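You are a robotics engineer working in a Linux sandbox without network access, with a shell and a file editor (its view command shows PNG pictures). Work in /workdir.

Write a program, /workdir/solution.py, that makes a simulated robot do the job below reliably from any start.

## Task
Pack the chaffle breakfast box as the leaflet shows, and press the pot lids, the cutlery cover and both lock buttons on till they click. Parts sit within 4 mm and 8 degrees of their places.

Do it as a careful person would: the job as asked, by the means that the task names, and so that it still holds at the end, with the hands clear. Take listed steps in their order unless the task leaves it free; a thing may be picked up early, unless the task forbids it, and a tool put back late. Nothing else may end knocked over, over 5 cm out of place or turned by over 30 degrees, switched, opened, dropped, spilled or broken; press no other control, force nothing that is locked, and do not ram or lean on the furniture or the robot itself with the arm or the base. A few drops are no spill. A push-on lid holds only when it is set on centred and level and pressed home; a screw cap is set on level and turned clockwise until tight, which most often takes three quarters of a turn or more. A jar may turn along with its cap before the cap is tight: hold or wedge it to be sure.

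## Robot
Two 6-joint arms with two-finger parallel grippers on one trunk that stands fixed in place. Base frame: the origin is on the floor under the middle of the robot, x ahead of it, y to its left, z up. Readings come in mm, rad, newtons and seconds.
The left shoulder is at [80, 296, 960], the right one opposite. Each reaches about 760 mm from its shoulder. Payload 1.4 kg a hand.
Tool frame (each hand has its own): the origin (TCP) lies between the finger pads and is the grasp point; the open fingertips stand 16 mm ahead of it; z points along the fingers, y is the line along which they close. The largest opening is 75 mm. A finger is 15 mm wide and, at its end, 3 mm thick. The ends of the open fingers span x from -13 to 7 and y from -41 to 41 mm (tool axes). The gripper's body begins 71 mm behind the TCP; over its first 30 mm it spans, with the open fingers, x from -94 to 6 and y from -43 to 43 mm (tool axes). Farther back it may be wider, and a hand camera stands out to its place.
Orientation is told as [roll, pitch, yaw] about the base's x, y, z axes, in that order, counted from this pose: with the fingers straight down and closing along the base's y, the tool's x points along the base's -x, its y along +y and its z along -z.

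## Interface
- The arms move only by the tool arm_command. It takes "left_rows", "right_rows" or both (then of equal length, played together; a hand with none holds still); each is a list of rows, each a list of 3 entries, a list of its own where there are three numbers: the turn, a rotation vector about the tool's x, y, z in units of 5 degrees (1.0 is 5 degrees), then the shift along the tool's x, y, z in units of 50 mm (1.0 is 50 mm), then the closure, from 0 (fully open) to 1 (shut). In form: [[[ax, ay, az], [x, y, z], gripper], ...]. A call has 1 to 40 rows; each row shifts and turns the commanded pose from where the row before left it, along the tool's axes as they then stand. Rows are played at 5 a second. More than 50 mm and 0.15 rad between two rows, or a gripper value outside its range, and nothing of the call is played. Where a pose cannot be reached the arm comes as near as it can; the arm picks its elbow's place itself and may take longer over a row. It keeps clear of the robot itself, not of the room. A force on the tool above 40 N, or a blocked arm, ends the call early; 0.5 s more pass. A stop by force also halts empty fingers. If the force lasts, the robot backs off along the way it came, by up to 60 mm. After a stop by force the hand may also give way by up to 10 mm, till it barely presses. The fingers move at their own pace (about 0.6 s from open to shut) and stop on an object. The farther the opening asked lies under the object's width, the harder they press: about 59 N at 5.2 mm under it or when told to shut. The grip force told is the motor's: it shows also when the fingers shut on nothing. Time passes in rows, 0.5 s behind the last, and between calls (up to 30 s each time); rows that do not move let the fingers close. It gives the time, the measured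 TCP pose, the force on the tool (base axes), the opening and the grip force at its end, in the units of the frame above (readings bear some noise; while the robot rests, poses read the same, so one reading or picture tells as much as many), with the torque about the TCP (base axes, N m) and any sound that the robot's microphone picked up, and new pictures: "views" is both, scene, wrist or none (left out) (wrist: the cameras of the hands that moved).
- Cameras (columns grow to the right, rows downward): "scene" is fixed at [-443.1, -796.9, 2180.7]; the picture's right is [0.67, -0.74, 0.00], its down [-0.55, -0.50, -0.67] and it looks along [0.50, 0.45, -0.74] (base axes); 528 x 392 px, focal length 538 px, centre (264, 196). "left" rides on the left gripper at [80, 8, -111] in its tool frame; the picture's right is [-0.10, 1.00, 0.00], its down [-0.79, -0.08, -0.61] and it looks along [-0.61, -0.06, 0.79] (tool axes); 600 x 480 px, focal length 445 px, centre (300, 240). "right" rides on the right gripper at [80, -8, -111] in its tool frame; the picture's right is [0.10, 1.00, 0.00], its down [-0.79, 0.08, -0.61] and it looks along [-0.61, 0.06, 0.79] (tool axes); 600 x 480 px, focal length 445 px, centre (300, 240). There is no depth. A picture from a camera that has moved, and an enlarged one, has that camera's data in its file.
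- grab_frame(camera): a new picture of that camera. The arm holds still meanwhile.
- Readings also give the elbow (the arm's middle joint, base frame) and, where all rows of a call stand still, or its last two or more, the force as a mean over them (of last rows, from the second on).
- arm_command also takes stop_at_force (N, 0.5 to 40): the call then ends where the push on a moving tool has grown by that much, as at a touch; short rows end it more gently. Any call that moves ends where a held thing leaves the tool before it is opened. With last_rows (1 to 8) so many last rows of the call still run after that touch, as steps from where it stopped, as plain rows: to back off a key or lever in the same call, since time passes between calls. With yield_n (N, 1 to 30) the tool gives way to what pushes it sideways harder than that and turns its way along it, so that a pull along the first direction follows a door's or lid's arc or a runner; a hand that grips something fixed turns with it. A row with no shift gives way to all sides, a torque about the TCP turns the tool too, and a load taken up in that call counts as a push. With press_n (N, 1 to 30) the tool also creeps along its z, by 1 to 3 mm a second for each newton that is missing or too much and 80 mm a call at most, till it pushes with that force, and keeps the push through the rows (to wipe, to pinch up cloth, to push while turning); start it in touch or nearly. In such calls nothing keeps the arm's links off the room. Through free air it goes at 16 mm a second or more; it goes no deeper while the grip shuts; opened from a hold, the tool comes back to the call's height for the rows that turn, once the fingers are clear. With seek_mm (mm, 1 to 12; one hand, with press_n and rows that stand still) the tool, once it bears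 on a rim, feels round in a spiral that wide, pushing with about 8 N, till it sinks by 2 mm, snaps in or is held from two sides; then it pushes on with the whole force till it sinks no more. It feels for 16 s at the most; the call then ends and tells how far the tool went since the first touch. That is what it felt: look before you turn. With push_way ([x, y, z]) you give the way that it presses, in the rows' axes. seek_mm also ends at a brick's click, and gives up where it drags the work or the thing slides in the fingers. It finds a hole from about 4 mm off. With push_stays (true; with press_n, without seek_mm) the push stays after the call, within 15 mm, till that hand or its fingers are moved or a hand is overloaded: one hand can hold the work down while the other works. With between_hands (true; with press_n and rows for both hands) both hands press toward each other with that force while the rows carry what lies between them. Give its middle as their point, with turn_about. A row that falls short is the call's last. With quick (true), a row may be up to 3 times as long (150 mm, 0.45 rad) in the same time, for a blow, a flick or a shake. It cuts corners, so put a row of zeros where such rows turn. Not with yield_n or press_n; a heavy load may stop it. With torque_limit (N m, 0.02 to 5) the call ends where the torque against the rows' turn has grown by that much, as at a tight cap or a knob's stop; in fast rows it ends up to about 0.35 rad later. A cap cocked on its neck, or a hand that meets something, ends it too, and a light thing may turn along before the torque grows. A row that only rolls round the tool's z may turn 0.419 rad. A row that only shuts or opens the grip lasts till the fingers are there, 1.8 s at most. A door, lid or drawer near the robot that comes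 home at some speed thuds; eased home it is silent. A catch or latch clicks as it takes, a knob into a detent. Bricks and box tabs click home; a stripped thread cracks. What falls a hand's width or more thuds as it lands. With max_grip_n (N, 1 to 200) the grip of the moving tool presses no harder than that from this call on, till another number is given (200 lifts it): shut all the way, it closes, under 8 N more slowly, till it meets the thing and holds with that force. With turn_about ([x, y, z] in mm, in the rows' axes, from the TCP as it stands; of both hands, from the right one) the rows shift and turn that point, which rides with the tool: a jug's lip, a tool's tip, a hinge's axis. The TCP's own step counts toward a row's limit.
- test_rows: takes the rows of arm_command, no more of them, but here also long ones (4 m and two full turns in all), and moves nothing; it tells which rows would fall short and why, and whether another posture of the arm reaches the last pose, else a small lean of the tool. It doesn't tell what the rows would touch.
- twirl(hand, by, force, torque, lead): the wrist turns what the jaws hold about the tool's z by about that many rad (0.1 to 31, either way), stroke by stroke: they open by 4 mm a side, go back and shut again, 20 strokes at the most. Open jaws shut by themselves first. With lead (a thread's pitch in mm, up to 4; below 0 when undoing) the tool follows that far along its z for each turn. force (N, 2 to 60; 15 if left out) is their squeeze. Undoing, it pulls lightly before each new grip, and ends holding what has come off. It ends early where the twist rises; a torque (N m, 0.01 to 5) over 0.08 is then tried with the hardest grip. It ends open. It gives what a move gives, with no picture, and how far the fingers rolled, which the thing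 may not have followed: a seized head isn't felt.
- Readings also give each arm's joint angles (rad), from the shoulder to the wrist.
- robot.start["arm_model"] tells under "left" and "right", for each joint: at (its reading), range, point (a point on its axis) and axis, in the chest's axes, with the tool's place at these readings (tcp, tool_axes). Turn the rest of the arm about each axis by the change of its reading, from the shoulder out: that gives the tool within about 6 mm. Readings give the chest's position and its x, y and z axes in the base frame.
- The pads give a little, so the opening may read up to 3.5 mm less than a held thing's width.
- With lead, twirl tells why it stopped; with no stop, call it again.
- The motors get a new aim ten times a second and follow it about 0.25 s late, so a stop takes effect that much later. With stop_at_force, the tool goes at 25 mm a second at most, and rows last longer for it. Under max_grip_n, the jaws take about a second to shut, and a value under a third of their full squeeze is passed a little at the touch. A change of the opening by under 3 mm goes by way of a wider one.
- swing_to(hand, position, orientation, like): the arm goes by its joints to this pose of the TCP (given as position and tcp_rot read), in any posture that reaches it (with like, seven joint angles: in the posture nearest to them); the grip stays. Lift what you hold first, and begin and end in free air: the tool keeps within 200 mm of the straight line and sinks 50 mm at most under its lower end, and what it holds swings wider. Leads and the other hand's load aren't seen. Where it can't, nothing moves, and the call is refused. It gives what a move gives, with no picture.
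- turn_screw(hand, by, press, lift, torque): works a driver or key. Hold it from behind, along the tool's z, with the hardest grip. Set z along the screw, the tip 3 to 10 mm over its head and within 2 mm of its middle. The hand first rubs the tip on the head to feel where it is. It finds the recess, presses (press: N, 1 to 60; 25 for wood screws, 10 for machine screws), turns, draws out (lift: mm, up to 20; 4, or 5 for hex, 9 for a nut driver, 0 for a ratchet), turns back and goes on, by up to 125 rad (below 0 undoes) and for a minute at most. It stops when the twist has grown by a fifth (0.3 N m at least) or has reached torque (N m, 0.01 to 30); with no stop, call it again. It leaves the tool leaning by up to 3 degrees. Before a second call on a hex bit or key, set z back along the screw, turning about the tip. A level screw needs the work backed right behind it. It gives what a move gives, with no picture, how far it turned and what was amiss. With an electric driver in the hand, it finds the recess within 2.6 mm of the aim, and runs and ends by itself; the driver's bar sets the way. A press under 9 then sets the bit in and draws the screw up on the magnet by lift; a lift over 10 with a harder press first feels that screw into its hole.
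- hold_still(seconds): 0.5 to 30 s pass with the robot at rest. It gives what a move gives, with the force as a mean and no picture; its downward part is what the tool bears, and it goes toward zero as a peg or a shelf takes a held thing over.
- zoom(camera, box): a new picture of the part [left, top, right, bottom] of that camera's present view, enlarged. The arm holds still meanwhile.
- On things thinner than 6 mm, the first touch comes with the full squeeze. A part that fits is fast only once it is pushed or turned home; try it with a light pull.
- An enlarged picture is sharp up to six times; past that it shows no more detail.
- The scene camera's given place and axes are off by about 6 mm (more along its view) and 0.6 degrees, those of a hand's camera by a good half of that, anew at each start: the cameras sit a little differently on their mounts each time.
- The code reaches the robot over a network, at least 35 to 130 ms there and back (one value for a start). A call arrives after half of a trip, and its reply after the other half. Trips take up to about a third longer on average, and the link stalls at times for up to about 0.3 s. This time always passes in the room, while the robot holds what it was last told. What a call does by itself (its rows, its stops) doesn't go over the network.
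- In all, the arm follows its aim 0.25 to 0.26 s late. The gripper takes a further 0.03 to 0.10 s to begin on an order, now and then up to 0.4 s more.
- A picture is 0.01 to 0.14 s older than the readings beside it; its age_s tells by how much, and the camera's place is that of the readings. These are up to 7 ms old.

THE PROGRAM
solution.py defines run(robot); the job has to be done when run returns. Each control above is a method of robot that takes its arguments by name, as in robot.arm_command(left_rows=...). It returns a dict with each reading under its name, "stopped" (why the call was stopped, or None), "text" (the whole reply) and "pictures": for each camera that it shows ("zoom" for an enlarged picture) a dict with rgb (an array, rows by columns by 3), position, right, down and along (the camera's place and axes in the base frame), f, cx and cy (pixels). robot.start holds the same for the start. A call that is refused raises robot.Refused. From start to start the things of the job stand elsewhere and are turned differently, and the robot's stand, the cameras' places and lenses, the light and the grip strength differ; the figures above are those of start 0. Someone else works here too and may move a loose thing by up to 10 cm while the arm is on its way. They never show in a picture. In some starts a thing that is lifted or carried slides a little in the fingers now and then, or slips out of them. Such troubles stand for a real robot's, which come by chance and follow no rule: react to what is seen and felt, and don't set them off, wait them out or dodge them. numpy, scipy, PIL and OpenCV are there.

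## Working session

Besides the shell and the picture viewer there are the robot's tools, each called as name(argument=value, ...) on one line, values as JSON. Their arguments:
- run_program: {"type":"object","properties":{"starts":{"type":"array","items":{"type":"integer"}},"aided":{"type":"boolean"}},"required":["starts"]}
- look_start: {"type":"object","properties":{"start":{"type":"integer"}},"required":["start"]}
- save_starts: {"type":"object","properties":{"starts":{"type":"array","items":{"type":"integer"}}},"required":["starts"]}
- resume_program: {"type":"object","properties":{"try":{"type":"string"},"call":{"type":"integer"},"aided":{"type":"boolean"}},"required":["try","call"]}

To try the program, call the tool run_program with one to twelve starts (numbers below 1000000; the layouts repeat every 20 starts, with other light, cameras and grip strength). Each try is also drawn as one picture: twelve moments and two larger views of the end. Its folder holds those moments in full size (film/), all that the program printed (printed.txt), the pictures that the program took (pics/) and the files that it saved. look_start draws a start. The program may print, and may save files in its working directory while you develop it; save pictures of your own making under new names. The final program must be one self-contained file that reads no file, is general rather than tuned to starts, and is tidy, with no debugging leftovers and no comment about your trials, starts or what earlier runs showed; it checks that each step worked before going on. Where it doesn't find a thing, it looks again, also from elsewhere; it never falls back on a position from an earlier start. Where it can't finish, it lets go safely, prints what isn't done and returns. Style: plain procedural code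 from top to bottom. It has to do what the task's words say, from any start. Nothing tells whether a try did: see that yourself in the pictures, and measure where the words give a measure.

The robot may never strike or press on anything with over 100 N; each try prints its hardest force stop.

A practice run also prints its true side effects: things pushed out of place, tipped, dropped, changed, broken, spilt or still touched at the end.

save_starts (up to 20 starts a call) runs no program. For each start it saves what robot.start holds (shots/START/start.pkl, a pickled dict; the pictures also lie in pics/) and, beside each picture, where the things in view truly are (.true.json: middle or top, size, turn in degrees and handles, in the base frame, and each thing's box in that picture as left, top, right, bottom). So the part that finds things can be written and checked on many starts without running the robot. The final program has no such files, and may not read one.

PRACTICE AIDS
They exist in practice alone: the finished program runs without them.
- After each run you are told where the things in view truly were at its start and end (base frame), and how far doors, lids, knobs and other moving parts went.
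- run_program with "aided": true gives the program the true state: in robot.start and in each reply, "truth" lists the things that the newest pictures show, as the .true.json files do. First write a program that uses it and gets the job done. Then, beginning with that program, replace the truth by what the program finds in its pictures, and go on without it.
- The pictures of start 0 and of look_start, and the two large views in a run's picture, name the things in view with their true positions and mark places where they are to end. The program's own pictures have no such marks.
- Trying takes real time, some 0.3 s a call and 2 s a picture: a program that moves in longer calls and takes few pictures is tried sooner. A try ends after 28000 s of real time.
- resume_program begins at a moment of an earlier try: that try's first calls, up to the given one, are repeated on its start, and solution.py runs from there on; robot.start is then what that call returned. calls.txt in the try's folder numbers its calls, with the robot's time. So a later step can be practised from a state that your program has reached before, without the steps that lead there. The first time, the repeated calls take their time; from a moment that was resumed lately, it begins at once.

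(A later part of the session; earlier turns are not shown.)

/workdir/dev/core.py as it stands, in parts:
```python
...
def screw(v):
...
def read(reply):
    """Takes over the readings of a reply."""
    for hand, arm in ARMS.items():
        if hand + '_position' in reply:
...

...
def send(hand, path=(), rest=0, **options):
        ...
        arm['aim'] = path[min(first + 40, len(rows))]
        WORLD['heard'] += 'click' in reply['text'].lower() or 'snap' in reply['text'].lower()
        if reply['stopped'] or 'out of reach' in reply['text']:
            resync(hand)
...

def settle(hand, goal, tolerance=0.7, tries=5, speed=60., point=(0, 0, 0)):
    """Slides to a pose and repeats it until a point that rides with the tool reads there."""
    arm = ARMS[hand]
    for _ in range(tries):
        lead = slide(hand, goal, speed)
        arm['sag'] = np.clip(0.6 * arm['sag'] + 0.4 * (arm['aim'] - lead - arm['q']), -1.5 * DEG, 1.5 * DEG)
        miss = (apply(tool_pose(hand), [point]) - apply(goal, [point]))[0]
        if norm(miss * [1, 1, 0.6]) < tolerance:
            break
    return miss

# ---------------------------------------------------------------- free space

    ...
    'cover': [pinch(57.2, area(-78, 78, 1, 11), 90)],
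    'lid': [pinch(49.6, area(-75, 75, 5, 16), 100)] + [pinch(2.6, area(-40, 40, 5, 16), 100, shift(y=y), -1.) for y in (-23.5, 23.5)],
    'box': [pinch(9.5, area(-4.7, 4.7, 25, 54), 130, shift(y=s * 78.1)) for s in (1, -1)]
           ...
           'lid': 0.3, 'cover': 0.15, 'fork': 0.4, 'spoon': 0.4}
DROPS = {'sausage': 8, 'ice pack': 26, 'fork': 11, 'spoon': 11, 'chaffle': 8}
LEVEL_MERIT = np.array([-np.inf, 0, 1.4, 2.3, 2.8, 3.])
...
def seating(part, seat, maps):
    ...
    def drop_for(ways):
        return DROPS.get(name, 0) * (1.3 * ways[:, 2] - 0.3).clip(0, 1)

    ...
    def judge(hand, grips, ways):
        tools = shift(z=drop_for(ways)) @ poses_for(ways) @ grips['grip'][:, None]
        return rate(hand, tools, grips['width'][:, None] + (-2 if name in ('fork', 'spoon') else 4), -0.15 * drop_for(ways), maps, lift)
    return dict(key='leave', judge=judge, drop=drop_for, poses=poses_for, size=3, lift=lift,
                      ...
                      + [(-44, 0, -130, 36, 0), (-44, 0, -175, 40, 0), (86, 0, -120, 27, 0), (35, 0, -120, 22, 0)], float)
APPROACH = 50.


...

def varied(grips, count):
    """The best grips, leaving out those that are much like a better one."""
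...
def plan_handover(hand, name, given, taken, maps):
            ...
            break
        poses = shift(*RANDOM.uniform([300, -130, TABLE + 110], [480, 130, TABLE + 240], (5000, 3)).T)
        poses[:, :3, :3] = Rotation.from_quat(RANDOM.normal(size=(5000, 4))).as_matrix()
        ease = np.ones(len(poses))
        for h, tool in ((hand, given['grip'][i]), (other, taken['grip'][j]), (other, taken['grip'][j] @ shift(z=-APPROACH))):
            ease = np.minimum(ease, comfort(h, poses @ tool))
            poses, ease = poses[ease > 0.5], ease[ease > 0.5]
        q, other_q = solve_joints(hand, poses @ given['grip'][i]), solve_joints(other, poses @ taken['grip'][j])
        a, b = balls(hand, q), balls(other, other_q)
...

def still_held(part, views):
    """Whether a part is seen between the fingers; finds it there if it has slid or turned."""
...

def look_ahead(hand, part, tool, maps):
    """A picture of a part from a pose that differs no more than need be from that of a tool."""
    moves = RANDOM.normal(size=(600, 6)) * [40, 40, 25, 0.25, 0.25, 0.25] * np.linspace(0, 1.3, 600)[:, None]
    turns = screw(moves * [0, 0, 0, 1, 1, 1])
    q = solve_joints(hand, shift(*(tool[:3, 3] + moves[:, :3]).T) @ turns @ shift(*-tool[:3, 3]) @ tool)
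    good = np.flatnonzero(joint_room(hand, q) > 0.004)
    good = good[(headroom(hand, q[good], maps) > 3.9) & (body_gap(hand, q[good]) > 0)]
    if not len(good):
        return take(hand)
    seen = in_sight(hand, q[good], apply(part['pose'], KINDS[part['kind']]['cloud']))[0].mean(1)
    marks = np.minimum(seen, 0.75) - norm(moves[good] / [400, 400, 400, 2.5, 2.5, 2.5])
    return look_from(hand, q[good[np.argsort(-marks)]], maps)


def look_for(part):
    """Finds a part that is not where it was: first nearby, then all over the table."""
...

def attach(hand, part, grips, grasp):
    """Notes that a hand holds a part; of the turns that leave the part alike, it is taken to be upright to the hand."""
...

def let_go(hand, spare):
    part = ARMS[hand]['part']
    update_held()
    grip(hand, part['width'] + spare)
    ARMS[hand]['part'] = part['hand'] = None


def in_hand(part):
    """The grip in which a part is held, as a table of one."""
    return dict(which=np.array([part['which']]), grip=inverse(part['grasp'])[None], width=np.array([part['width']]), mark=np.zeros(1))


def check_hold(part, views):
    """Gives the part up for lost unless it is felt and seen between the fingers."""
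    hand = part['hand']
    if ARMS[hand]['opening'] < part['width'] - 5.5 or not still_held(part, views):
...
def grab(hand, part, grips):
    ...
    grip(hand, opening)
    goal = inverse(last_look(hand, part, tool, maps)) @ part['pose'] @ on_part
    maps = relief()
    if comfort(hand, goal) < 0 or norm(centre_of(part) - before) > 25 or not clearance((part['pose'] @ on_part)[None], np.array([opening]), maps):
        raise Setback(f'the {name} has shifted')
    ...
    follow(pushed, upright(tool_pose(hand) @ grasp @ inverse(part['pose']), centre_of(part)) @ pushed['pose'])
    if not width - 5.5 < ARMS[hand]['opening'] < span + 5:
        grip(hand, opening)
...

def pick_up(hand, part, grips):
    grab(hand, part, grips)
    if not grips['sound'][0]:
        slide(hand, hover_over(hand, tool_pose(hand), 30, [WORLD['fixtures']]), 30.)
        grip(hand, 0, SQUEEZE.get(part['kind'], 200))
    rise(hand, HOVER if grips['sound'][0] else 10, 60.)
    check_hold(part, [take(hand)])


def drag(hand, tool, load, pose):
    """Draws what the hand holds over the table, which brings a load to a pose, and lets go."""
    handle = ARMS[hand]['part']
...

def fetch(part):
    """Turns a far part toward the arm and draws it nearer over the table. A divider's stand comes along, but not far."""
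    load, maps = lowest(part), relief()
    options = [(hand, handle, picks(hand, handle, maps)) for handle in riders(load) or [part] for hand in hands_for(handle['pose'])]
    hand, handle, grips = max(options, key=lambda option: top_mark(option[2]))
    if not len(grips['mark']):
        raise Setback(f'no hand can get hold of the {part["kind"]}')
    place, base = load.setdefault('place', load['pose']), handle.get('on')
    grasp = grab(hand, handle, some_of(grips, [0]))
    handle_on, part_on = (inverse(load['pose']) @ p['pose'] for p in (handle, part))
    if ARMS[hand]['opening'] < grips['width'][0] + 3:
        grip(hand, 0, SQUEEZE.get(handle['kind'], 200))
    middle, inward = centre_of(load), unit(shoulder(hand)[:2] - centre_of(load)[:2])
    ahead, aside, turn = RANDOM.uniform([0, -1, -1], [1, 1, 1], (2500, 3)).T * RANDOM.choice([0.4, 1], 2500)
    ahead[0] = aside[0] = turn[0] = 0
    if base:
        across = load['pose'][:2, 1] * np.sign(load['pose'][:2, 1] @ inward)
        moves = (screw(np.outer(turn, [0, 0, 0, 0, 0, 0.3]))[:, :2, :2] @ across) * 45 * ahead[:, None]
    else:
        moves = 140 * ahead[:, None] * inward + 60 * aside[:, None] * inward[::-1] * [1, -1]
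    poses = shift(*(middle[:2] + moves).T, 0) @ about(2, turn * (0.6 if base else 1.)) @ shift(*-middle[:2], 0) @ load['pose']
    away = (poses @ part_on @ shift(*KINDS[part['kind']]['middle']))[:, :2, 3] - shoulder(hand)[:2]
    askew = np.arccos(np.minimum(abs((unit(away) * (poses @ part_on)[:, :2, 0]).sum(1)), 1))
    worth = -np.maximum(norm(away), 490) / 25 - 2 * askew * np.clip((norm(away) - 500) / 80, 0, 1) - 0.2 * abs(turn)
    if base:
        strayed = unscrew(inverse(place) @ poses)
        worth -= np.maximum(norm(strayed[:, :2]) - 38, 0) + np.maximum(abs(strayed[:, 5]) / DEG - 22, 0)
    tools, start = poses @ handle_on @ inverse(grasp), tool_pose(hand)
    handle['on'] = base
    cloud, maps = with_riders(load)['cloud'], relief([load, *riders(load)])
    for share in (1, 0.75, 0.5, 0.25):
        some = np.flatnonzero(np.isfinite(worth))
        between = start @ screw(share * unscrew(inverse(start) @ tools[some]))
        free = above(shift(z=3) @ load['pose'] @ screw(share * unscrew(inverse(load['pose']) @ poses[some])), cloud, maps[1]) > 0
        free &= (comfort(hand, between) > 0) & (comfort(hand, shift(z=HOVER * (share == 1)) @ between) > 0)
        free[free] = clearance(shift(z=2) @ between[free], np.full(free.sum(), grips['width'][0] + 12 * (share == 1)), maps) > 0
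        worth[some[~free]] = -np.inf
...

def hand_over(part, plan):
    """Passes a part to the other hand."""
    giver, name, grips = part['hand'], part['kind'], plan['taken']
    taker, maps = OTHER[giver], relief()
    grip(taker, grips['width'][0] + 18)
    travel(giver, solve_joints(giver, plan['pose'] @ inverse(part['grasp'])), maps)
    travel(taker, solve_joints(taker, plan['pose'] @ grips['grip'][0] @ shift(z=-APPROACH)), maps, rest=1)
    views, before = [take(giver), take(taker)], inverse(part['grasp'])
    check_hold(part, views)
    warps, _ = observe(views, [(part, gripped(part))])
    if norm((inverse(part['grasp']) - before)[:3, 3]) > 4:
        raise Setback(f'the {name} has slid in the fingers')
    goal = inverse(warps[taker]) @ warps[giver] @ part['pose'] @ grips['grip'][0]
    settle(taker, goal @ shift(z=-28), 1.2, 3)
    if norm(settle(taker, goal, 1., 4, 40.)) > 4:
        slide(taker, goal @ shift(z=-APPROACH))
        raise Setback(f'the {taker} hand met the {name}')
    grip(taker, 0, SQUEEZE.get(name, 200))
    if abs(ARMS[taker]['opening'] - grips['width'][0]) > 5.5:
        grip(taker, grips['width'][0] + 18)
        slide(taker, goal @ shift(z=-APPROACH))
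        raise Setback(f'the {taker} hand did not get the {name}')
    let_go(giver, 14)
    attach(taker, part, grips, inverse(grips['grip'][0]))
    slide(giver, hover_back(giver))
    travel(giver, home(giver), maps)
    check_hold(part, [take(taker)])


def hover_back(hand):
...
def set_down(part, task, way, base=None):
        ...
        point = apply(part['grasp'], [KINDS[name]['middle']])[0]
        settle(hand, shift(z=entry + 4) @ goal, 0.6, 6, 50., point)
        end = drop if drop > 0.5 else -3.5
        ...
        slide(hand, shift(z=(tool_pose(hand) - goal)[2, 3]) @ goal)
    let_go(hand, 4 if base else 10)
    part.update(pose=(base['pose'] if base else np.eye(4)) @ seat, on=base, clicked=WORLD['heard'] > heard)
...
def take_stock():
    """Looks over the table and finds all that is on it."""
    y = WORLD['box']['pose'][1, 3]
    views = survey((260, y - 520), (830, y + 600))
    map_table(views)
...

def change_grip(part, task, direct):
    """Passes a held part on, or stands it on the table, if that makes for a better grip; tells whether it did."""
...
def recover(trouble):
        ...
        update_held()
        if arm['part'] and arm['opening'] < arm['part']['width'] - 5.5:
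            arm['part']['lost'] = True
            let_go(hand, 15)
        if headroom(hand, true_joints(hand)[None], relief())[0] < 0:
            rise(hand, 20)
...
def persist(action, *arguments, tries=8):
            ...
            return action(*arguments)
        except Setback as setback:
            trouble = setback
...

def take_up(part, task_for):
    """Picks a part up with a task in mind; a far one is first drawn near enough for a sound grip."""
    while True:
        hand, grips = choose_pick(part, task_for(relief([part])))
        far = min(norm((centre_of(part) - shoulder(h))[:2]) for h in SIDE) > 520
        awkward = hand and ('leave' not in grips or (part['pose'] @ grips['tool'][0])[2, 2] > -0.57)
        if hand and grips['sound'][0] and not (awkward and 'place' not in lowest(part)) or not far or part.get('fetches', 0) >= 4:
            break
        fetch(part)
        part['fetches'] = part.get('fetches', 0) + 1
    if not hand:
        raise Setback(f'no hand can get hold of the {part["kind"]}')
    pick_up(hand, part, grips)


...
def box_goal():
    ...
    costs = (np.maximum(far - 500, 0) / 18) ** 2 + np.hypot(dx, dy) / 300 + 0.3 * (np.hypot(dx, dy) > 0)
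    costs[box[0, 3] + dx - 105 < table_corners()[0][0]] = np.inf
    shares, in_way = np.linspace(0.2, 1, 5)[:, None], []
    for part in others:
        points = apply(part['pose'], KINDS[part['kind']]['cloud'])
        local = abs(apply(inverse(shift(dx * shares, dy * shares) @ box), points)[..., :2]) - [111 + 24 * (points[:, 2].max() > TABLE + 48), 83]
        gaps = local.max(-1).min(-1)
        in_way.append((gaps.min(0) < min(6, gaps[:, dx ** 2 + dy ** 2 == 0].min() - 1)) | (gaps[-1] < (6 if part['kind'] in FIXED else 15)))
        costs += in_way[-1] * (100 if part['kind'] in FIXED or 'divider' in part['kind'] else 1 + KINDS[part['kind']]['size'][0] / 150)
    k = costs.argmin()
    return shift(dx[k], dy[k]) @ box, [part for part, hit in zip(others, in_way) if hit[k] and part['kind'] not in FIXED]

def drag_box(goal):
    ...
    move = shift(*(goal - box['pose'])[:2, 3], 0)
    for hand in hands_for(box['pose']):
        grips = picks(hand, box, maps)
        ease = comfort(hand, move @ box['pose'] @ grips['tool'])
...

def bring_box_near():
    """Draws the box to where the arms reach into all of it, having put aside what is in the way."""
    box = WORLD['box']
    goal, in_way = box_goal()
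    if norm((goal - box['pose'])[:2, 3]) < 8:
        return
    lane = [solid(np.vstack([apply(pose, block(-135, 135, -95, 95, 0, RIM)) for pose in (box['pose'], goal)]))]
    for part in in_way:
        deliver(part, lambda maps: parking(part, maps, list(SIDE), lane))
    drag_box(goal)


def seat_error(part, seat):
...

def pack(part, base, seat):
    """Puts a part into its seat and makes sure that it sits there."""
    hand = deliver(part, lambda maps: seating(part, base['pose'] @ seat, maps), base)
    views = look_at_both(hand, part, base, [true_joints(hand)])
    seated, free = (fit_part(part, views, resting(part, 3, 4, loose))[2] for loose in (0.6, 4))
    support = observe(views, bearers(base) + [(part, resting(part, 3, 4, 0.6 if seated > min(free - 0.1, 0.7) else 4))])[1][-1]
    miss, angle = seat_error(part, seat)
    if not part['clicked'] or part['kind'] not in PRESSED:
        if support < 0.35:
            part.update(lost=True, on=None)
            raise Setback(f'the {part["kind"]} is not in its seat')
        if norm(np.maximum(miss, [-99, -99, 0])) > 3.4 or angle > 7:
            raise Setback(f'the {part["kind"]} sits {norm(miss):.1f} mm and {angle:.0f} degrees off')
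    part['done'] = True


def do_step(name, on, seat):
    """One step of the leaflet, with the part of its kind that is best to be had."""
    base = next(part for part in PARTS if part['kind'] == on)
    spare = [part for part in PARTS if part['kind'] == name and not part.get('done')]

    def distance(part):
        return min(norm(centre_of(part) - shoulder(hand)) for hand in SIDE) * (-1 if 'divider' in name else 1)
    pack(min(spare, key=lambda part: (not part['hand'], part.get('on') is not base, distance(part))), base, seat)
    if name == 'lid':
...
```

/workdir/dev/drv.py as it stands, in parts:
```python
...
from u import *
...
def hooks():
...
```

```bash
cd /workdir; python3 - <<'E'
import sys; sys.path.insert(0,'dev')
from ed import *
# sounds are counted in every reply
sub('c_arm',"""        WORLD['heard'] += 'click' in reply['text'].lower() or 'snap' in reply['text'].lower()
""","")
sub('c_arm','''    """Takes over the readings of a reply."""
''','''    """Takes over the readings of a reply, and counts the clicks that were heard."""
    WORLD['heard'] += bool(re.search(r'heard:.*(click|snap)', reply.get('text', '')))
''')
put('c_arm','settle','''
def settle(hand, goal, tolerance=0.7, tries=5, speed=60., point=(0, 0, 0)):
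    """Slides to a pose and repeats it, asking a little less each time, until a point that rides with the tool reads there."""
    arm = ARMS[hand]
    for done in range(tries):
        lead = slide(hand, goal, speed)
        arm['sag'] = np.clip(0.6 * arm['sag'] + 0.4 * (arm['aim'] - lead - arm['q']), -1.5 * DEG, 1.5 * DEG)
        miss = (apply(tool_pose(hand), [point]) - apply(goal, [point]))[0]
        if norm(miss * [1, 1, 0.6]) < tolerance * (1 + 0.04 * done ** 2):
            break
    return miss
''')
sub('h_grips',"100, shift(y=y), -1.) for y in (-23.5, 23.5)]","100, shift(y=y), -2.) for y in (-23.5, 23.5)]")
sub('h_grips',"DROPS = {'sausage': 8, 'ice pack': 26, 'fork': 11, 'spoon': 11, 'chaffle': 8}",
 "DROPS = {'sausage': (0, 8), 'ice pack': (0, 26), 'fork': (6, 11), 'spoon': (6, 11), 'chaffle': (0, 8)}\nRELEASE = {'fork': 3, 'spoon': 3}")
sub('h_grips',"        return DROPS.get(name, 0) * (1.3 * ways[:, 2] - 0.3).clip(0, 1)","        return np.interp(ways[:, 2], (0.23, 1), DROPS.get(name, (0, 0)))")
sub('h_grips',"""        return rate(hand, tools, grips['width'][:, None] + (-2 if name in ('fork', 'spoon') else 4), -0.15 * drop_for(ways), maps, lift)""",
"""        worth = -0.15 * drop_for(ways) - 3 * (ways[:, 1] > 0.5) * (name == 'lid')
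        return rate(hand, tools, grips['width'][:, None] + (0 if name in RELEASE else 4), worth, maps, lift)""")
sub('h_grips',"APPROACH = 50.\n","")
sub('h_grips','''def varied(grips, count):''','''def backing(name, grip):
    """How far back along its fingers a hand must go from a grip for them to be clear of the part."""
    return FINGERTIP + 6 - apply(inverse(grip), KINDS[name]['hull'])[:, 2].min()


def varied(grips, count):''')
sub('h_grips',"""        for h, tool in ((hand, given['grip'][i]), (other, taken['grip'][j]), (other, taken['grip'][j] @ shift(z=-APPROACH))):
            ease = np.minimum(ease, comfort(h, poses @ tool))
            poses, ease = poses[ease > 0.5], ease[ease > 0.5]
""","""        for h, tool, spare in ((hand, given['grip'][i], 5), (other, taken['grip'][j], 30)):
            for back in (0, backing(name, tool) + spare):
                ease = np.minimum(ease, comfort(h, poses @ tool @ shift(z=-back)))
                poses, ease = poses[ease > 0.5], ease[ease > 0.5]
""")
sub('h_grips',"[300, -130, TABLE + 110], [480, 130, TABLE + 240], (5000, 3)).T)\n        poses[:, :3, :3] = Rotation.from_quat(RANDOM.normal(size=(5000, 4)))","[300, -160, TABLE + 110], [480, 160, TABLE + 240], (12000, 3)).T)\n        poses[:, :3, :3] = Rotation.from_quat(RANDOM.normal(size=(len(poses), 4)))")

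put('i_observing','still_held','''
def find_in_hand(part, views):
    """Whether a part is seen between the fingers; finds it there if it has slid or turned."""
    update_held()
    shape, tool = KINDS[part['kind']], tool_pose(part['hand'])
    loose = prior_at(part['pose'], inverse(part['grasp'])[:3, 3], tool, 12, 1.2, 12, 2, 20, 2)
    unmoved, best = fit_part(part, views, gripped(part)), fit_part(part, views, loose, (16, 12, 8, 5, 3, 2, 2))
    if max(unmoved[2], best[2]) < 0.62:
        moves = RANDOM.normal(size=(900, 6)) * [9, 0.5, 9, 0.02, 0.35, 0.02] * RANDOM.choice([0.4, 1], (900, 1))
        starts, spread = tool @ screw(moves) @ part['grasp'], adjoint(inverse(part['grasp'])) * [4, 0.5, 4, 0.02, 0.1, 0.02]
        hunted = hunt(shape, starts, views, [hunting_maps(view, shape) for view in views], spread)[0]
        for start in [*hunted[:9:3], *starts[abs(moves[:, 4]) < 0.25][:12 * len(views)]]:
            best = max(best, fit_part(part, views, loose, (16, 12, 8, 5, 3, 2, 2), start), key=lambda fit: fit[2] * min(fit[3], 40))
            if best[2] > 0.72:
                break
    if best[2] > max(unmoved[2] + (0.04 if len(views) > 1 else 0.2), 0.48):
        part['grasp'] = inverse(tool) @ best[0]
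    return max(unmoved[2], best[2]) > 0.48
''')
put('i_observing','look_ahead','''
def look_ahead(hand, part, tool, maps):
    """A picture of a part, not too flat, from a pose that differs no more than need be from that of a tool."""
    moves = RANDOM.normal(size=(900, 6)) * [40, 40, 25, 0.25, 0.25, 0.25] * np.linspace(0, 1.8, 900)[:, None]
    turns = screw(moves * [0, 0, 0, 1, 1, 1])
    q = solve_joints(hand, shift(*(tool[:3, 3] + moves[:, :3]).T) @ turns @ shift(*-tool[:3, 3]) @ tool)
    good = np.flatnonzero(joint_room(hand, q) > 0.004)
    good = good[(headroom(hand, q[good], maps) > 3.9) & (body_gap(hand, q[good]) > 0)]
    if not len(good):
        return take(hand)
    seen, rays = in_sight(hand, q[good], apply(part['pose'], KINDS[part['kind']]['cloud']))
    marks = np.minimum(seen.mean(1), 0.75) + 1.5 * np.minimum(-unit(rays.mean(1))[:, 2], 0.45) - norm(moves[good] / [400, 400, 400, 2.5, 2.5, 2.5])
    return look_from(hand, q[good[np.argsort(-marks)]], maps)
''')
put('i_observing','look_for','''
def over_box(point, margin=0):
    return (abs(apply(inverse(WORLD['box']['pose']), [point])[0, :2]) < np.array([111, 83]) + margin).all()


def find_anyhow(name, views, low, high):
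    """The pose of a part that may lean or lie on other things, in a list that is empty if it is not found."""
    shape, others = KINDS[name], standing()
    maps = [hunting_maps(view, shape, solids_of([p for p in others if KINDS[p['kind']]['colour'] == shape['colour']])) for view in views]
    points, shown, seen = RANDOM.uniform([*low, TABLE + 5], [*high, TABLE + 100], (80000, 3)), 0, 1
    for view, (colour, free) in zip(views, maps):
        u = pixels(view, apply(inverse(view['pose']), points)) + 1
        shown, seen = shown + lookup(free, u) * lookup(colour, u), seen + lookup(free, u)
    points = points[np.argsort(-shown / seen)[:int(shape['size'][0] * 3)]]
    points = points[RANDOM.integers(len(points), size=6000)] + RANDOM.normal(size=(6000, 3)) * 0.08 * shape['size'][0] * [1, 1, 0.3]
    leans = RANDOM.normal(size=(6000, 6)) * [0, 0, 0, 1, 1, 0] * RANDOM.choice([0.1, 0.6], (6000, 1))
    poses = screw(leans) @ about(2, RANDOM.uniform(0, 2 * np.pi, 6000)) @ shape['rests'][RANDOM.integers(len(shape['rests']), size=6000)]
    poses = shift(*(points - apply(poses, [shape['middle']])[:, 0]).T) @ poses
    spread, fits = adjoint(shift(*shape['middle'])) * [6, 6, 6, 0.15, 0.15, 0.15], []
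    for some in np.split(poses, 6):
        pose = hunt(shape, some, views, maps, spread, 7, 8)[0][0]
        middle = apply(pose, [shape['middle']])[0]
        prior = prior_at(pose, shape['middle'], np.eye(4), 10, 10, 10, 12, 12, 12)
        pose, _, support, count, _ = track(shape, pose, best_views(views, middle), prior, (14, 10, 7, 5, 3, 2, 2), solids_of(near(middle, others)))
        if support > 0.5 and count > 30 and not clashes(shape, pose, others):
            fits.append((support + np.mean([overlap(view, m, shape, pose[None])[0] for view, m in zip(views, maps)]), pose))
    return [pose for mark, pose in sorted(fits, key=lambda fit: -fit[0])[:1] if mark > 0.62]


def look_for(part):
    """Finds a part that is not where it was: first nearby, then all over the table."""
    whole, name = table_corners(), part['kind']
    stretches = [(*whole, 2)] * 2
    if part['pose'] is not None:
        stretches.insert(0, (*(np.clip(centre_of(part)[:2] + d, *whole) for d in (-140, 140)), 3))
    for low, high, times in stretches:
        if name in ('box', 'stand') or riders(part):
            if find_again(part, best_views(survey(*stretches[0][:2], 3), centre_of(part), 4), 70):
                return
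            continue
        part['pose'], views = None, survey(low, high, times)
        found = [pose for pose in find(name, views, low - 40, high + 40) if not over_box(pose[:3, 3])]
        for pose in found or find_anyhow(name, views, low - 40, high + 40):
            part['pose'] = pose
            stands = [p for p in near(centre_of(part), standing(), 70) if p['kind'] == 'stand' and 'divider' in name and pose[2, 2] > 0.9]
            part['on'] = WORLD['box'] if over_box(centre_of(part)) else stands[0] if stands else None
            return
    raise Setback(f'the {name} is not to be seen')
''')

put('j_handling','let_go','''
def let_go(hand, spare):
    """Opens the fingers so much wider than their part; where something is in their way, they ease off from it."""
    part = ARMS[hand]['part']
    update_held()
    grip(hand, part['width'] + spare)
    if ARMS[hand]['opening'] < min(part['width'] + spare, FULL_OPENING) - 1.2:
        grip(hand, ARMS[hand]['opening'] - 1)
    ARMS[hand]['part'] = part['hand'] = None
''')
put('j_handling','check_hold','''
def feels(hand, width):
    """Whether the shut fingers have something of about this width between them."""
    return ARMS[hand]['opening'] > max(width - 8, 0.9)


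def check_hold(part):
    """Gives the part up for lost unless it is felt between the fingers."""
    hand = part['hand']
    if not feels(hand, part['width']):
        let_go(hand, 15)
        part['lost'] = True
        raise Setback(f'the {part["kind"]} is not in the {hand} hand')
''')
sub('j_handling',"""    goal = inverse(last_look(hand, part, tool, maps)) @ part['pose'] @ on_part
    maps = relief()
""","""    warp = last_look(hand, part, tool, maps)
    goal, maps = max(inverse(warp) @ part['pose'] @ on_part, part['pose'] @ on_part, key=lambda pose: comfort(hand, pose) > 0), relief()
""")
sub('j_handling',"    if not width - 5.5 < ARMS[hand]['opening'] < span + 5:","    if not feels(hand, width) or ARMS[hand]['opening'] > span + 5:")
put('j_handling','pick_up','''
def pick_up(hand, part, grips):
    """Lifts a part. One that has to turn into the fingers is held lightly until it hangs free."""
    grab(hand, part, grips)
    if not grips['sound'][0]:
        slide(hand, hover_over(hand, tool_pose(hand), 30 if 'divider' in part['kind'] else 12, [WORLD['fixtures']]), 30.)
        grip(hand, 0, SQUEEZE.get(part['kind'], 40))
    rise(hand, HOVER if grips['sound'][0] else 25, 60.)
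    check_hold(part)
    find_in_hand(part, [take(hand)])
''')
put('j_handling','fetch','''
def fetch(part):
    """Turns the stand with a far divider toward the arm and draws it nearer, though not far from its place."""
    stand, maps = part['on'], relief()
    options = [(hand, handle, picks(hand, handle, maps)) for handle in riders(stand) for hand in hands_for(handle['pose'])]
    hand, handle, grips = max(options, key=lambda option: top_mark(option[2]))
    if not len(grips['mark']):
        raise Setback(f'no hand can get hold of the {part["kind"]}')
    place = stand.setdefault('place', stand['pose'])
    grasp = grab(hand, handle, some_of(grips, [0]))
    handle['on'] = stand
    handle_on, part_on = (inverse(stand['pose']) @ p['pose'] for p in (handle, part))
    if ARMS[hand]['opening'] < grips['width'][0] + 3:
        grip(hand, 0)
    middle = centre_of(stand)[:2]
    ahead, turn = RANDOM.uniform([0, -1], [1, 1], (2500, 2)).T * RANDOM.choice([0.4, 1], 2500)
    ahead[0] = turn[0] = 0
    across = stand['pose'][:2, 1] * np.sign(stand['pose'][:2, 1] @ (shoulder(hand)[:2] - middle))
    moves = (about(2, 0.3 * turn)[:, :2, :2] @ across) * 45 * ahead[:, None]
    poses = shift(*(middle + moves).T, 0) @ about(2, 0.6 * turn) @ shift(*-middle, 0) @ stand['pose']
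    away, strayed = (poses @ part_on)[:, :2, 3] - shoulder(hand)[:2], unscrew(inverse(place) @ poses)
    askew = np.arccos(np.minimum(abs((unit(away) * (poses @ part_on)[:, :2, 0]).sum(1)), 1))
    worth = -np.maximum(norm(away), 490) / 25 - 2 * askew * np.clip((norm(away) - 500) / 80, 0, 1) - 0.2 * abs(turn)
    worth -= np.maximum(norm(strayed[:, :2]) - 38, 0) + np.maximum(abs(strayed[:, 5]) / DEG - 22, 0)
    tools, start = poses @ handle_on @ inverse(grasp), tool_pose(hand)
    cloud, maps = with_riders(stand)['cloud'], relief([stand, *riders(stand)])
    for share in (1, 0.75, 0.5, 0.25):
        some = np.flatnonzero(np.isfinite(worth))
        between = start @ screw(share * unscrew(inverse(start) @ tools[some]))
        free = above(shift(z=3) @ stand['pose'] @ screw(share * unscrew(inverse(stand['pose']) @ poses[some])), cloud, maps[1]) > 0
        free &= (comfort(hand, between) > 0) & (comfort(hand, shift(z=HOVER * (share == 1)) @ between) > 0)
        free[free] = clearance(shift(z=2) @ between[free], np.full(free.sum(), grips['width'][0] + 12 * (share == 1)), maps) > 0
        worth[some[~free]] = -np.inf
    best = worth.argmax()
    drag(hand, tools[best] if np.isfinite(worth[best]) else start, stand, poses[best])
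''')
put('j_handling','hand_over','''
def hand_over(part, plan):
    """Passes a part to the other hand."""
    giver, name, grips = part['hand'], part['kind'], plan['taken']
    taker, maps, width, back = OTHER[giver], relief(), grips['width'][0], backing(name, grips['grip'][0])
    grip(taker, width + 18)
    travel(giver, solve_joints(giver, plan['pose'] @ inverse(part['grasp'])), maps)
    travel(taker, solve_joints(taker, plan['pose'] @ grips['grip'][0] @ shift(z=-back - 30)), maps, rest=1)
    views, before = [take(giver), take(taker)], inverse(part['grasp'])
    check_hold(part)
    find_in_hand(part, views)
    warps, _ = observe(views, [(part, gripped(part))])
    if norm(unscrew(part['grasp'] @ before) * [1, 1, 1, 30, 30, 30]) > 6:
        raise Setback(f'the {name} has slid in the fingers')
    goal = inverse(warps[taker]) @ warps[giver] @ part['pose'] @ grips['grip'][0]
    there = all(norm(settle(taker, goal @ shift(z=-way), 1.2, 4, 40.)) < 4 for way in (back, 0))
    if there:
        grip(taker, 0, SQUEEZE.get(name, 200))
    if not there or not feels(taker, width) or ARMS[taker]['opening'] > width + 5:
        grip(taker, width + 18)
        withdraw(taker, back + 30)
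        raise Setback(f'the {taker} hand did not get the {name}')
    back = backing(name, inverse(part['grasp']))
    let_go(giver, 14)
    attach(taker, part, grips, inverse(grips['grip'][0]))
    withdraw(giver, back + 30)
    travel(giver, home(giver), maps)
    check_hold(part)
''')
put('j_handling','hover_back','''
def withdraw(hand, way):
    """Goes back along the fingers, so far or as far as the arm can."""
    tools = tool_pose(hand) @ shift(z=-np.arange(way, 0, -5))
    slide(hand, tools[(joint_room(hand, solve_joints(hand, tools)) > 0).argmax()], 80.)
''')
sub('j_handling',"""        check_hold(part, views)
        warps, supports = observe(views, bearers(base) + [(part, gripped(part))])
""","""        check_hold(part)
        if not find_in_hand(part, views) and base and attempt:
            part['astray'] = True
            raise Setback(f'the {name} is not to be seen in the hand')
        warps, supports = observe(views, bearers(base) + [(part, gripped(part))])
""")
sub('j_handling',"        settle(hand, shift(z=entry + 4) @ goal, 0.6, 6, 50., point)","        settle(hand, shift(z=entry + 4) @ goal, 0.6 if base else 2., 9, 50., point)")
sub('j_handling',"    let_go(hand, 4 if base else 10)","    let_go(hand, RELEASE.get(name, 4) if base else 10)")
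sub('j_handling','''def attach(hand, part, grips, grasp):''','''def press_home(part):
    """Presses on top of a part with the shut fingertips; tells whether it clicked."""
    top, maps, heard = centre_of(part) + [0, 0, KINDS[part['kind']]['size'][2] / 2], relief(), WORLD['heard']
    tools = screw(RANDOM.normal(size=(2000, 6)) * [0, 0, 0, 0.3, 0.3, 0]) @ about(2, RANDOM.uniform(0, 2 * np.pi, 2000)) @ about(1, np.pi)
    tools = shift(*top) @ tools @ shift(z=-FINGERTIP)
    marks = {hand: rate(hand, shift(z=8) @ tools, 0., 0., maps, HOVER) for hand in SIDE}
    hand = max(marks, key=lambda h: marks[h].max())
    if not np.isfinite(marks[hand].max()):
        return False
    tool, tip = tools[marks[hand].argmax()], (0, 0, FINGERTIP)
    grip(hand, 0)
    travel(hand, solve_joints(hand, hover_over(hand, tool, 25, maps)), maps)
    settle(hand, shift(z=6) @ tool, 1., 4, point=tip)
    lower(hand, tool, (-3,), tip)
    press(hand, tool, tip, heard)
    rise(hand)
    return WORLD['heard'] > heard


def attach(hand, part, grips, grasp):''')

put('k_job','change_grip','''
def park(part, hands):
    """Stands a held part on the table, within reach of one of the hands."""
    task = parking(part, relief(), hands)
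    way = way_down(part, task)
    if not len(way['mark']):
        raise Setback(f'there is no way to set the {part["kind"]} down')
    set_down(part, task, way['leave'])


def change_grip(part, task, direct):
    """Passes a held part on, or stands it on the table, if that makes for a better grip; tells whether it did."""
    hand, name, maps = part['hand'], part['kind'], relief()
    taken, large = leavings(OTHER[hand], name, task), KINDS[name]['size'][0] > 60
    if large and top_mark(taken) - 7.5 > top_mark(direct):
        plan = plan_handover(hand, name, in_hand(part), taken, maps)
        if plan and plan['taken']['mark'][0] - 7.5 > top_mark(direct):
            hand_over(part, plan)
            return True
    if len(direct['mark']):
        return False
    if 'divider' in name or part['which'] and name != 'lid':
        grips = best_of(square_grips(name, 1500))
        plan = plan_handover(hand, name, in_hand(part), some_of(grips, grips['which'] == 0), maps)
        if plan:
            hand_over(part, plan)
            return True
    park(part, [hand if top_mark(leavings(hand, name, task)) > top_mark(taken) else OTHER[hand]])
    return True
''')
sub('k_job',"""        if arm['part'] and arm['opening'] < arm['part']['width'] - 5.5:
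            arm['part']['lost'] = True
            let_go(hand, 15)
""","""        part = arm['part']
        if part and not feels(hand, part['width']):
            part['lost'] = True
            let_go(hand, 15)
        elif part and part.pop('astray', False):
            park(part, [hand])
            part['lost'] = True
""")
put('k_job','take_up','''
def take_up(part, task_for):
    """Picks a part up with a task in mind; a far divider is first drawn near enough for a sound grip."""
    while True:
        hand, grips = choose_pick(part, task_for(relief([part])))
        if hand and grips['sound'][0] or lowest(part)['kind'] != 'stand' or part.get('fetches', 0) >= 4:
            break
        fetch(part)
        part['fetches'] = part.get('fetches', 0) + 1
    if not hand:
        part['lost'] = True
        raise Setback(f'no hand can get hold of the {part["kind"]}')
    pick_up(hand, part, grips)
''')
sub('k_job',"""    costs[box[0, 3] + dx - 105 < table_corners()[0][0]] = np.inf
""","""    costs[box[0, 3] + dx - 105 < table_corners()[0][0]] = np.inf
    waiting = [part for part in others if not part.get('done')]
    for name, on, seat in STEPS:
        for part in [part for part in waiting if part['kind'] == name and on == 'box'][:1]:
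            waiting = [other for other in waiting if other is not part]
            reaches = {hand: norm((centre_of(part) - shoulder(hand))[:2]) for hand in SIDE}
            hands = [hand for hand in SIDE if reaches[hand] <= max(580, min(reaches.values()))]
            far = np.min([norm(((shift(dx, dy) @ box @ seat)[:, :3, 3] - shoulder(hand))[:, :2]) for hand in hands], 0)
            costs += np.clip((far - 550) / 60, 0, 1) * (2 if 'divider' in name else 0.8)
""")
sub('k_job',"    for hand in hands_for(box['pose']):\n        grips = picks(hand, box, maps)","    for hand in [hand for hand in SIDE if not ARMS[hand]['part']]:\n        grips = picks(hand, box, maps)")
put('k_job','bring_box_near','''
def bring_box_near():
    """Draws the box to where the arms reach into all of it, having put aside what is in the way."""
    box = WORLD['box']
    goal, in_way = box_goal()
    if norm((goal - box['pose'])[:2, 3]) > 8:
        lane = [solid(np.vstack([apply(pose, block(-135, 135, -95, 95, 0, RIM)) for pose in (box['pose'], goal)]))]
        for part in [arm['part'] for arm in ARMS.values() if arm['part'] and in_way] + in_way:
            deliver(part, lambda maps: parking(part, maps, list(SIDE), lane))
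        drag_box(goal)
    box['place'] = box['pose']
''')
put('k_job','pack','''
def pack(part, base, seat):
    """Puts a part into its seat and makes sure that it sits there."""
    hand = deliver(part, lambda maps: seating(part, base['pose'] @ seat, maps), base)
    views = look_at_both(hand, part, base, [true_joints(hand)])
    seated, free = (fit_part(part, views, resting(part, 3, 4, loose))[2] for loose in (0.6, 4))
    support = observe(views, bearers(base) + [(part, resting(part, 3, 4, 0.6 if seated > min(free - 0.1, 0.7) else 4))])[1][-1]
    miss, angle = seat_error(part, seat)
    if not part['clicked'] or part['kind'] not in PRESSED:
        if support < 0.35:
            part.update(lost=True, on=None)
            raise Setback(f'the {part["kind"]} is not in its seat')
        if norm(np.maximum(miss, [-99, -99, 0])) > 3.4 or angle > 7:
            raise Setback(f'the {part["kind"]} sits {norm(miss):.1f} mm and {angle:.0f} degrees off')
        if part['kind'] in PRESSED and not press_home(part):
            raise Setback(f'the {part["kind"]} has not clicked')
    part['done'] = True
''')
put('k_job','do_step','''
def do_step(name, on, seat):
    """One step of the leaflet, with the part of its kind that is best to be had."""
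    box, base = WORLD['box'], next(part for part in PARTS if part['kind'] == on)
    if 'place' not in box or norm((box['pose'] - box['place'])[:2, 3]) > 25:
        bring_box_near()

    def distance(part):
        return min(norm(centre_of(part) - shoulder(hand)) for hand in SIDE) * (-1 if 'divider' in name else 1)
    part = min((part for part in PARTS if part['kind'] == name and not part.get('done')),
               key=lambda part: (not part['hand'], part.get('on') is not base, distance(part)))
    if name == 'lid' and not part['hand'] and part['pose'][1, 0] > 0:
        part['pose'] = part['pose'] @ about(2, np.pi)
    pack(part, base, seat)


def make_ready():
    """Finds the box, calibrates both arms on it and takes stock of the table."""
    persist(find_box)
    for hand in ('right', 'left'):
        persist(calibrate_arm, hand)
        persist(travel, hand, home(hand))
    persist(take_stock, tries=3)


def make_safe():
    """Sets down what the hands hold and takes them clear of the table."""
    for hand, arm in ARMS.items():
        with contextlib.suppress(Setback, WORLD['robot'].Refused):
            if arm['part']:
                persist(park, arm['part'], [hand], tries=2)
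        with contextlib.suppress(Setback, WORLD['robot'].Refused):
            grip(hand, max(arm['opening'], 30))
            arm['part'] = None
            if headroom(hand, true_joints(hand)[None], relief())[0] < 0:
                rise(hand, 20)
            travel(hand, home(hand))


def run(robot):
    left = list(STEPS)
    try:
        begin(robot)
        make_ready()
        while left:
            persist(do_step, *left[0])
            left.pop(0)
    except (Setback, robot.Refused) as trouble:
        print('stopped, because', trouble)
    make_safe()
    print('not in place: ' + ', '.join(step[0] for step in left) if left else 'the box is packed')
''')
sub('k_job','''    y = WORLD['box']['pose'][1, 3]
''','''    y, PARTS[1:] = WORLD['box']['pose'][1, 3], []
''')
E
head -20 src/a_geometry.py; cat dev/build.py; grep -n "still_held\|APPROACH\|hover_back\|check_hold" src/* dev/*.py | grep -v core.py
```

```text
"""Packs the chaffle breakfast box.

Lengths are in mm and poses are 4 x 4 matrices in the base frame. The box serves to calibrate
both arms. Parts are found by colour and tracked by their outlines; every pick and every
placing is planned against a height map of the table and checked in new pictures.
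"""
import itertools

import cv2
import numpy as np
from scipy.linalg import block_diag
from scipy.spatial import ConvexHull
from scipy.spatial.transform import Rotation

DEG = np.pi / 180
RANDOM = np.random.default_rng(0)


class Setback(Exception):
    """A step did not work and has to be tried anew."""
import glob
src=''.join(open(f).read() for f in sorted(glob.glob('/workdir/src/[a-z]_*.py')))
open('/workdir/dev/core.py','w').write(src.rstrip()+'\n')
src/j_handling.py:103:def check_hold(part):
src/j_handling.py:168:    check_hold(part)
src/j_handling.py:230:    check_hold(part)
src/j_handling.py:248:    check_hold(part)
src/j_handling.py:293:        check_hold(part)
dev/drv.py:54:    sh=core.still_held
dev/drv.py:55:    def still_held(part,views):
dev/drv.py:57:        if not r or abs(g-part['grasp']).max()>0: L('still_held',r,'slid',sd(part['grasp']@inverse(g)))
dev/drv.py:59:    core.still_held=still_held
dev/dry.py:13:core.observe=observe; core.still_held=lambda p,v:True; core.fit_part=lambda p,*a,**k:(p['pose'],0,1.,99,[])
```

```bash
cd /workdir; python3 - <<'E'
import sys; sys.path.insert(0,'dev')
from ed import *
sub('a_geometry',"import itertools\n","import contextlib\nimport itertools\nimport re\n")
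sub('a_geometry','''    """A step did not work and has to be tried anew."""
''','''    """A step did not work and has to be tried anew."""


TROUBLES = (Setback, ValueError, IndexError, cv2.error)      # the others come of fits and plans with nothing to go on
''')
sub('k_job',"        except Setback as setback:","        except TROUBLES as setback:")
sub('k_job',"contextlib.suppress(Setback, WORLD['robot'].Refused)","contextlib.suppress(*TROUBLES)",2)
sub('k_job',"    except (Setback, robot.Refused) as trouble:","    except TROUBLES as trouble:")
sub('c_arm',"""        reply = read(WORLD['robot'].arm_command(**{hand + '_rows': rows[first:first + 40]}, **options))
""","""        try:
            reply = read(WORLD['robot'].arm_command(**{hand + '_rows': rows[first:first + 40]}, **options))
        except WORLD['robot'].Refused as refusal:
            raise Setback(f'the {hand} arm refused a move') from refusal
""")
s=open('dev/drv.py').read()
s=s.replace("core.still_held","core.find_in_hand").replace("'still_held'","'in_hand'")
s=s.replace("""or ('!!!',str(t),[a['opening'] for a in ARMS.values()]))""","""or ('!!!',str(t) if isinstance(t,Setback) else ''.join(traceback.format_exception(t))[-900:],[a['opening'] for a in ARMS.values()]))
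    wrap('press_home',lambda p:(p['kind'],),lambda r,p:(r,)); wrap('find_anyhow',None,lambda r,n,*a:(n,[(p[:3,3].round(),p[2,:3].round(2)) for p in r]))
    wrap('let_go',None,lambda r,h,s:(ARMS[h]['opening'],) if s==3 else None)
    ol=core.look_from
    def look_from(*a):
        if WORLD['t']>LIMIT[0]: raise TimeUp()
        return ol(*a)
    core.look_from=look_from""")
s=s.replace("'cpu %.0f'%time.process_time())","'cpu %.0f'%time.process_time(),'rss',resource.getrusage(0).ru_maxrss//1024,time.strftime('%H:%M'))").replace("import core, u,","import resource, core, u,")
a=s.index("def prepare"); s=s[:a]+'''class TimeUp(Exception): pass
def prepare(robot):
    robot=setup(robot); core.print=lambda *a:None
    if robot.start['t']<1:
        core.begin(robot); WORLD['tag']='cal'; core.make_ready(); WORLD['tag']='work'; checkpoint(0)
        if int(START)<20 and not os.path.exists('/workdir/states/start'+START): os.makedirs('/workdir/states/start'+START); save_state('/workdir/states/start%s/state.pkl'%START)
def main(robot,steps=range(20),limit=1400):
    k=-1; failed=[]; LIMIT[0]=limit
    try:
        prepare(robot)
        for k in [k for k in steps if k>=WORLD['step']]:
            L('##### STEP',k,STEPS[k][0])
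            try: core.persist(core.do_step,*STEPS[k],tries=TRIES[0])
            except TROUBLES as e:
                L('GIVING UP STEP',k,str(e)); failed.append((k,str(e))); core.make_safe()
                if k in(0,10,11,14): break
                bad=[p for p in PARTS if p['kind']==STEPS[k][0] and not p.get('done')]
                bad=max(bad,key=lambda p:(p['pose'] is None,bool(p.get('lost')),p['pose'] is not None and norm(centre_of(p)-shoulder('left')))); bad.update(done=True,lost=False)
                if bad['pose'] is None: PARTS[:]=[p for p in PARTS if p is not bad]
            checkpoint(k+1)
        core.make_safe(); print('ended, setbacks',SETBACKS[0],'failed',failed)
    except TimeUp: L('TIME UP',k); print('time up at',k,failed)
    except Exception: L(traceback.format_exc()[-1500:]); print('FAILED',k)
TRIES=[4]; SETBACKS=[0]; LIMIT=[1e9]
'''
open('dev/drv.py','w').write(s)
E
sed -i 's/core.still_held/core.find_in_hand/' dev/dry.py; python3 dev/build.py; cat dev/dry.py | cut -c1-220; free -m
```

```text
"""kinematic dry run of the planner: python3 dry.py state.pkl [v]"""
import sys; sys.path.insert(0,'/workdir/dev')
from u import *
import functools,traceback
OUT=[]; W={}
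def tdesc(t): return 'l%.0f'%np.degrees(np.arccos(-t[2,2]))
def send(hand,path=(),rest=0,**o):
    arm=ARMS[hand]; path=list(path); W['t']+=0.6+0.2*(len(path)+rest)
    if path: arm['aim']=path[-1]; arm['q']=path[-1].copy()
    want=(1-arm['closure'])*75; arm['opening']=max(want,W.get(hand,0)) if want<0.1 else want
core.STICTION=0*core.STICTION; core.send=send; core.take=lambda h:dict(hand=h); core.resync=lambda h:None
def observe(views,things): core.update_held(); return {h:np.eye(4) for h in SIDE},[1.]*len(things)
core.observe=observe; core.find_in_hand=lambda p,v:True; core.fit_part=lambda p,*a,**k:(p['pose'],0,1.,99,[])
def press(h,g,p,heard): WORLD['heard']+=1
core.press=press
def wrap(name,f):
    o=getattr(core,name)
    def g(*a,**k): f(*a,**k); return o(*a,**k)
    setattr(core,name,g)
def on_grab(h,p,g): W[h]=g['width'][0]; OUT.append('g%s%s%s%s'%(h[0].upper(),tdesc(p['pose']@g['tool'][0]),'' if g['sound'][0] else '~%.0f'%np.degrees(norm(unscrew(inverse(g['grip'][0])@g['tool'][0])[3:])),'w%d'%g['which
def on_ho(p,plan): W[OTHER[p['hand']]]=plan['taken']['width'][0]; OUT.append('HO')
wrap('grab',on_grab); wrap('hand_over',on_ho)
wrap('set_down',lambda p,t,w,b=None:OUT.append(('seat' if b else 'park')+tdesc(t['poses'](w)[0]@inverse(p['grasp']))+('d%.0f'%t['drop'](w)[0] if t['drop'](w)[0]>.5 else '')))
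wrap('drag',lambda h,t,l,p:OUT.append('drag%.0f/%.0f'%(norm((p-l['pose'])[:2,3]),unscrew(inverse(l['pose'])@p)[5]/DEG)))
wrap('recover',lambda t:OUT.append('!!'+str(t)+'!!'))
_route=core.route
def route(hand,goal,maps):
    r=_route(hand,goal,maps)
    if r is None:
        q=np.array([true_joints(hand),goal]); OUT.append('<noroute %s %s head%s gap%s body%s>'%(hand,sys._getframe(2).f_code.co_name,headroom(hand,q,maps).round(),arm_gap(hand,q).round(),body_gap(hand,q).round()))
    return r
core.route=route
core.print=lambda *a:None
def dry(f):
    reset(); load_state(f); W['t']=0; t0=time.process_time()
    for h,a in ARMS.items(): a.update(q=read_joints(h,home(h)),sag=np.zeros(6),opening=75.); a['aim']=a['q'].copy()
    for p in PARTS:
        if 'divider' in p['kind']: p['on']=[s for s in PARTS if s['kind']=='stand'][0]
    res=[]
    try:
        for k,(fn,a) in enumerate([(core.bring_box_near,())]+[(core.do_step,s) for s in STEPS]):
            OUT.clear(); OUT.append('%d%s:'%(k-1,a[0][:2] if a else ''))
            try: core.persist(fn,*a,tries=4)
            finally: res.append(' '.join(OUT))
    except Setback as e: res.append('FAILED '+str(e))
    except Exception: res.append(traceback.format_exc()[-600:])
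    if 'v' not in sys.argv: res=[r for r in res if len(r.split())>3 or '~' in r or 'FAIL' in r]
    print(f.split('/')[-2][-7:],'t%.0f cpu%.0f'%(W['t'],time.process_time()-t0),' | '.join(res),flush=True)
if __name__=='__main__':
    for s in sys.argv[1].split(','): dry(__import__('glob').glob('/workdir/states/start%s/state.pkl'%s)[0])
               total        used        free      shared  buff/cache   available
Mem:            3987         310        3742          13         115        3676
Swap:              0           0           0
```

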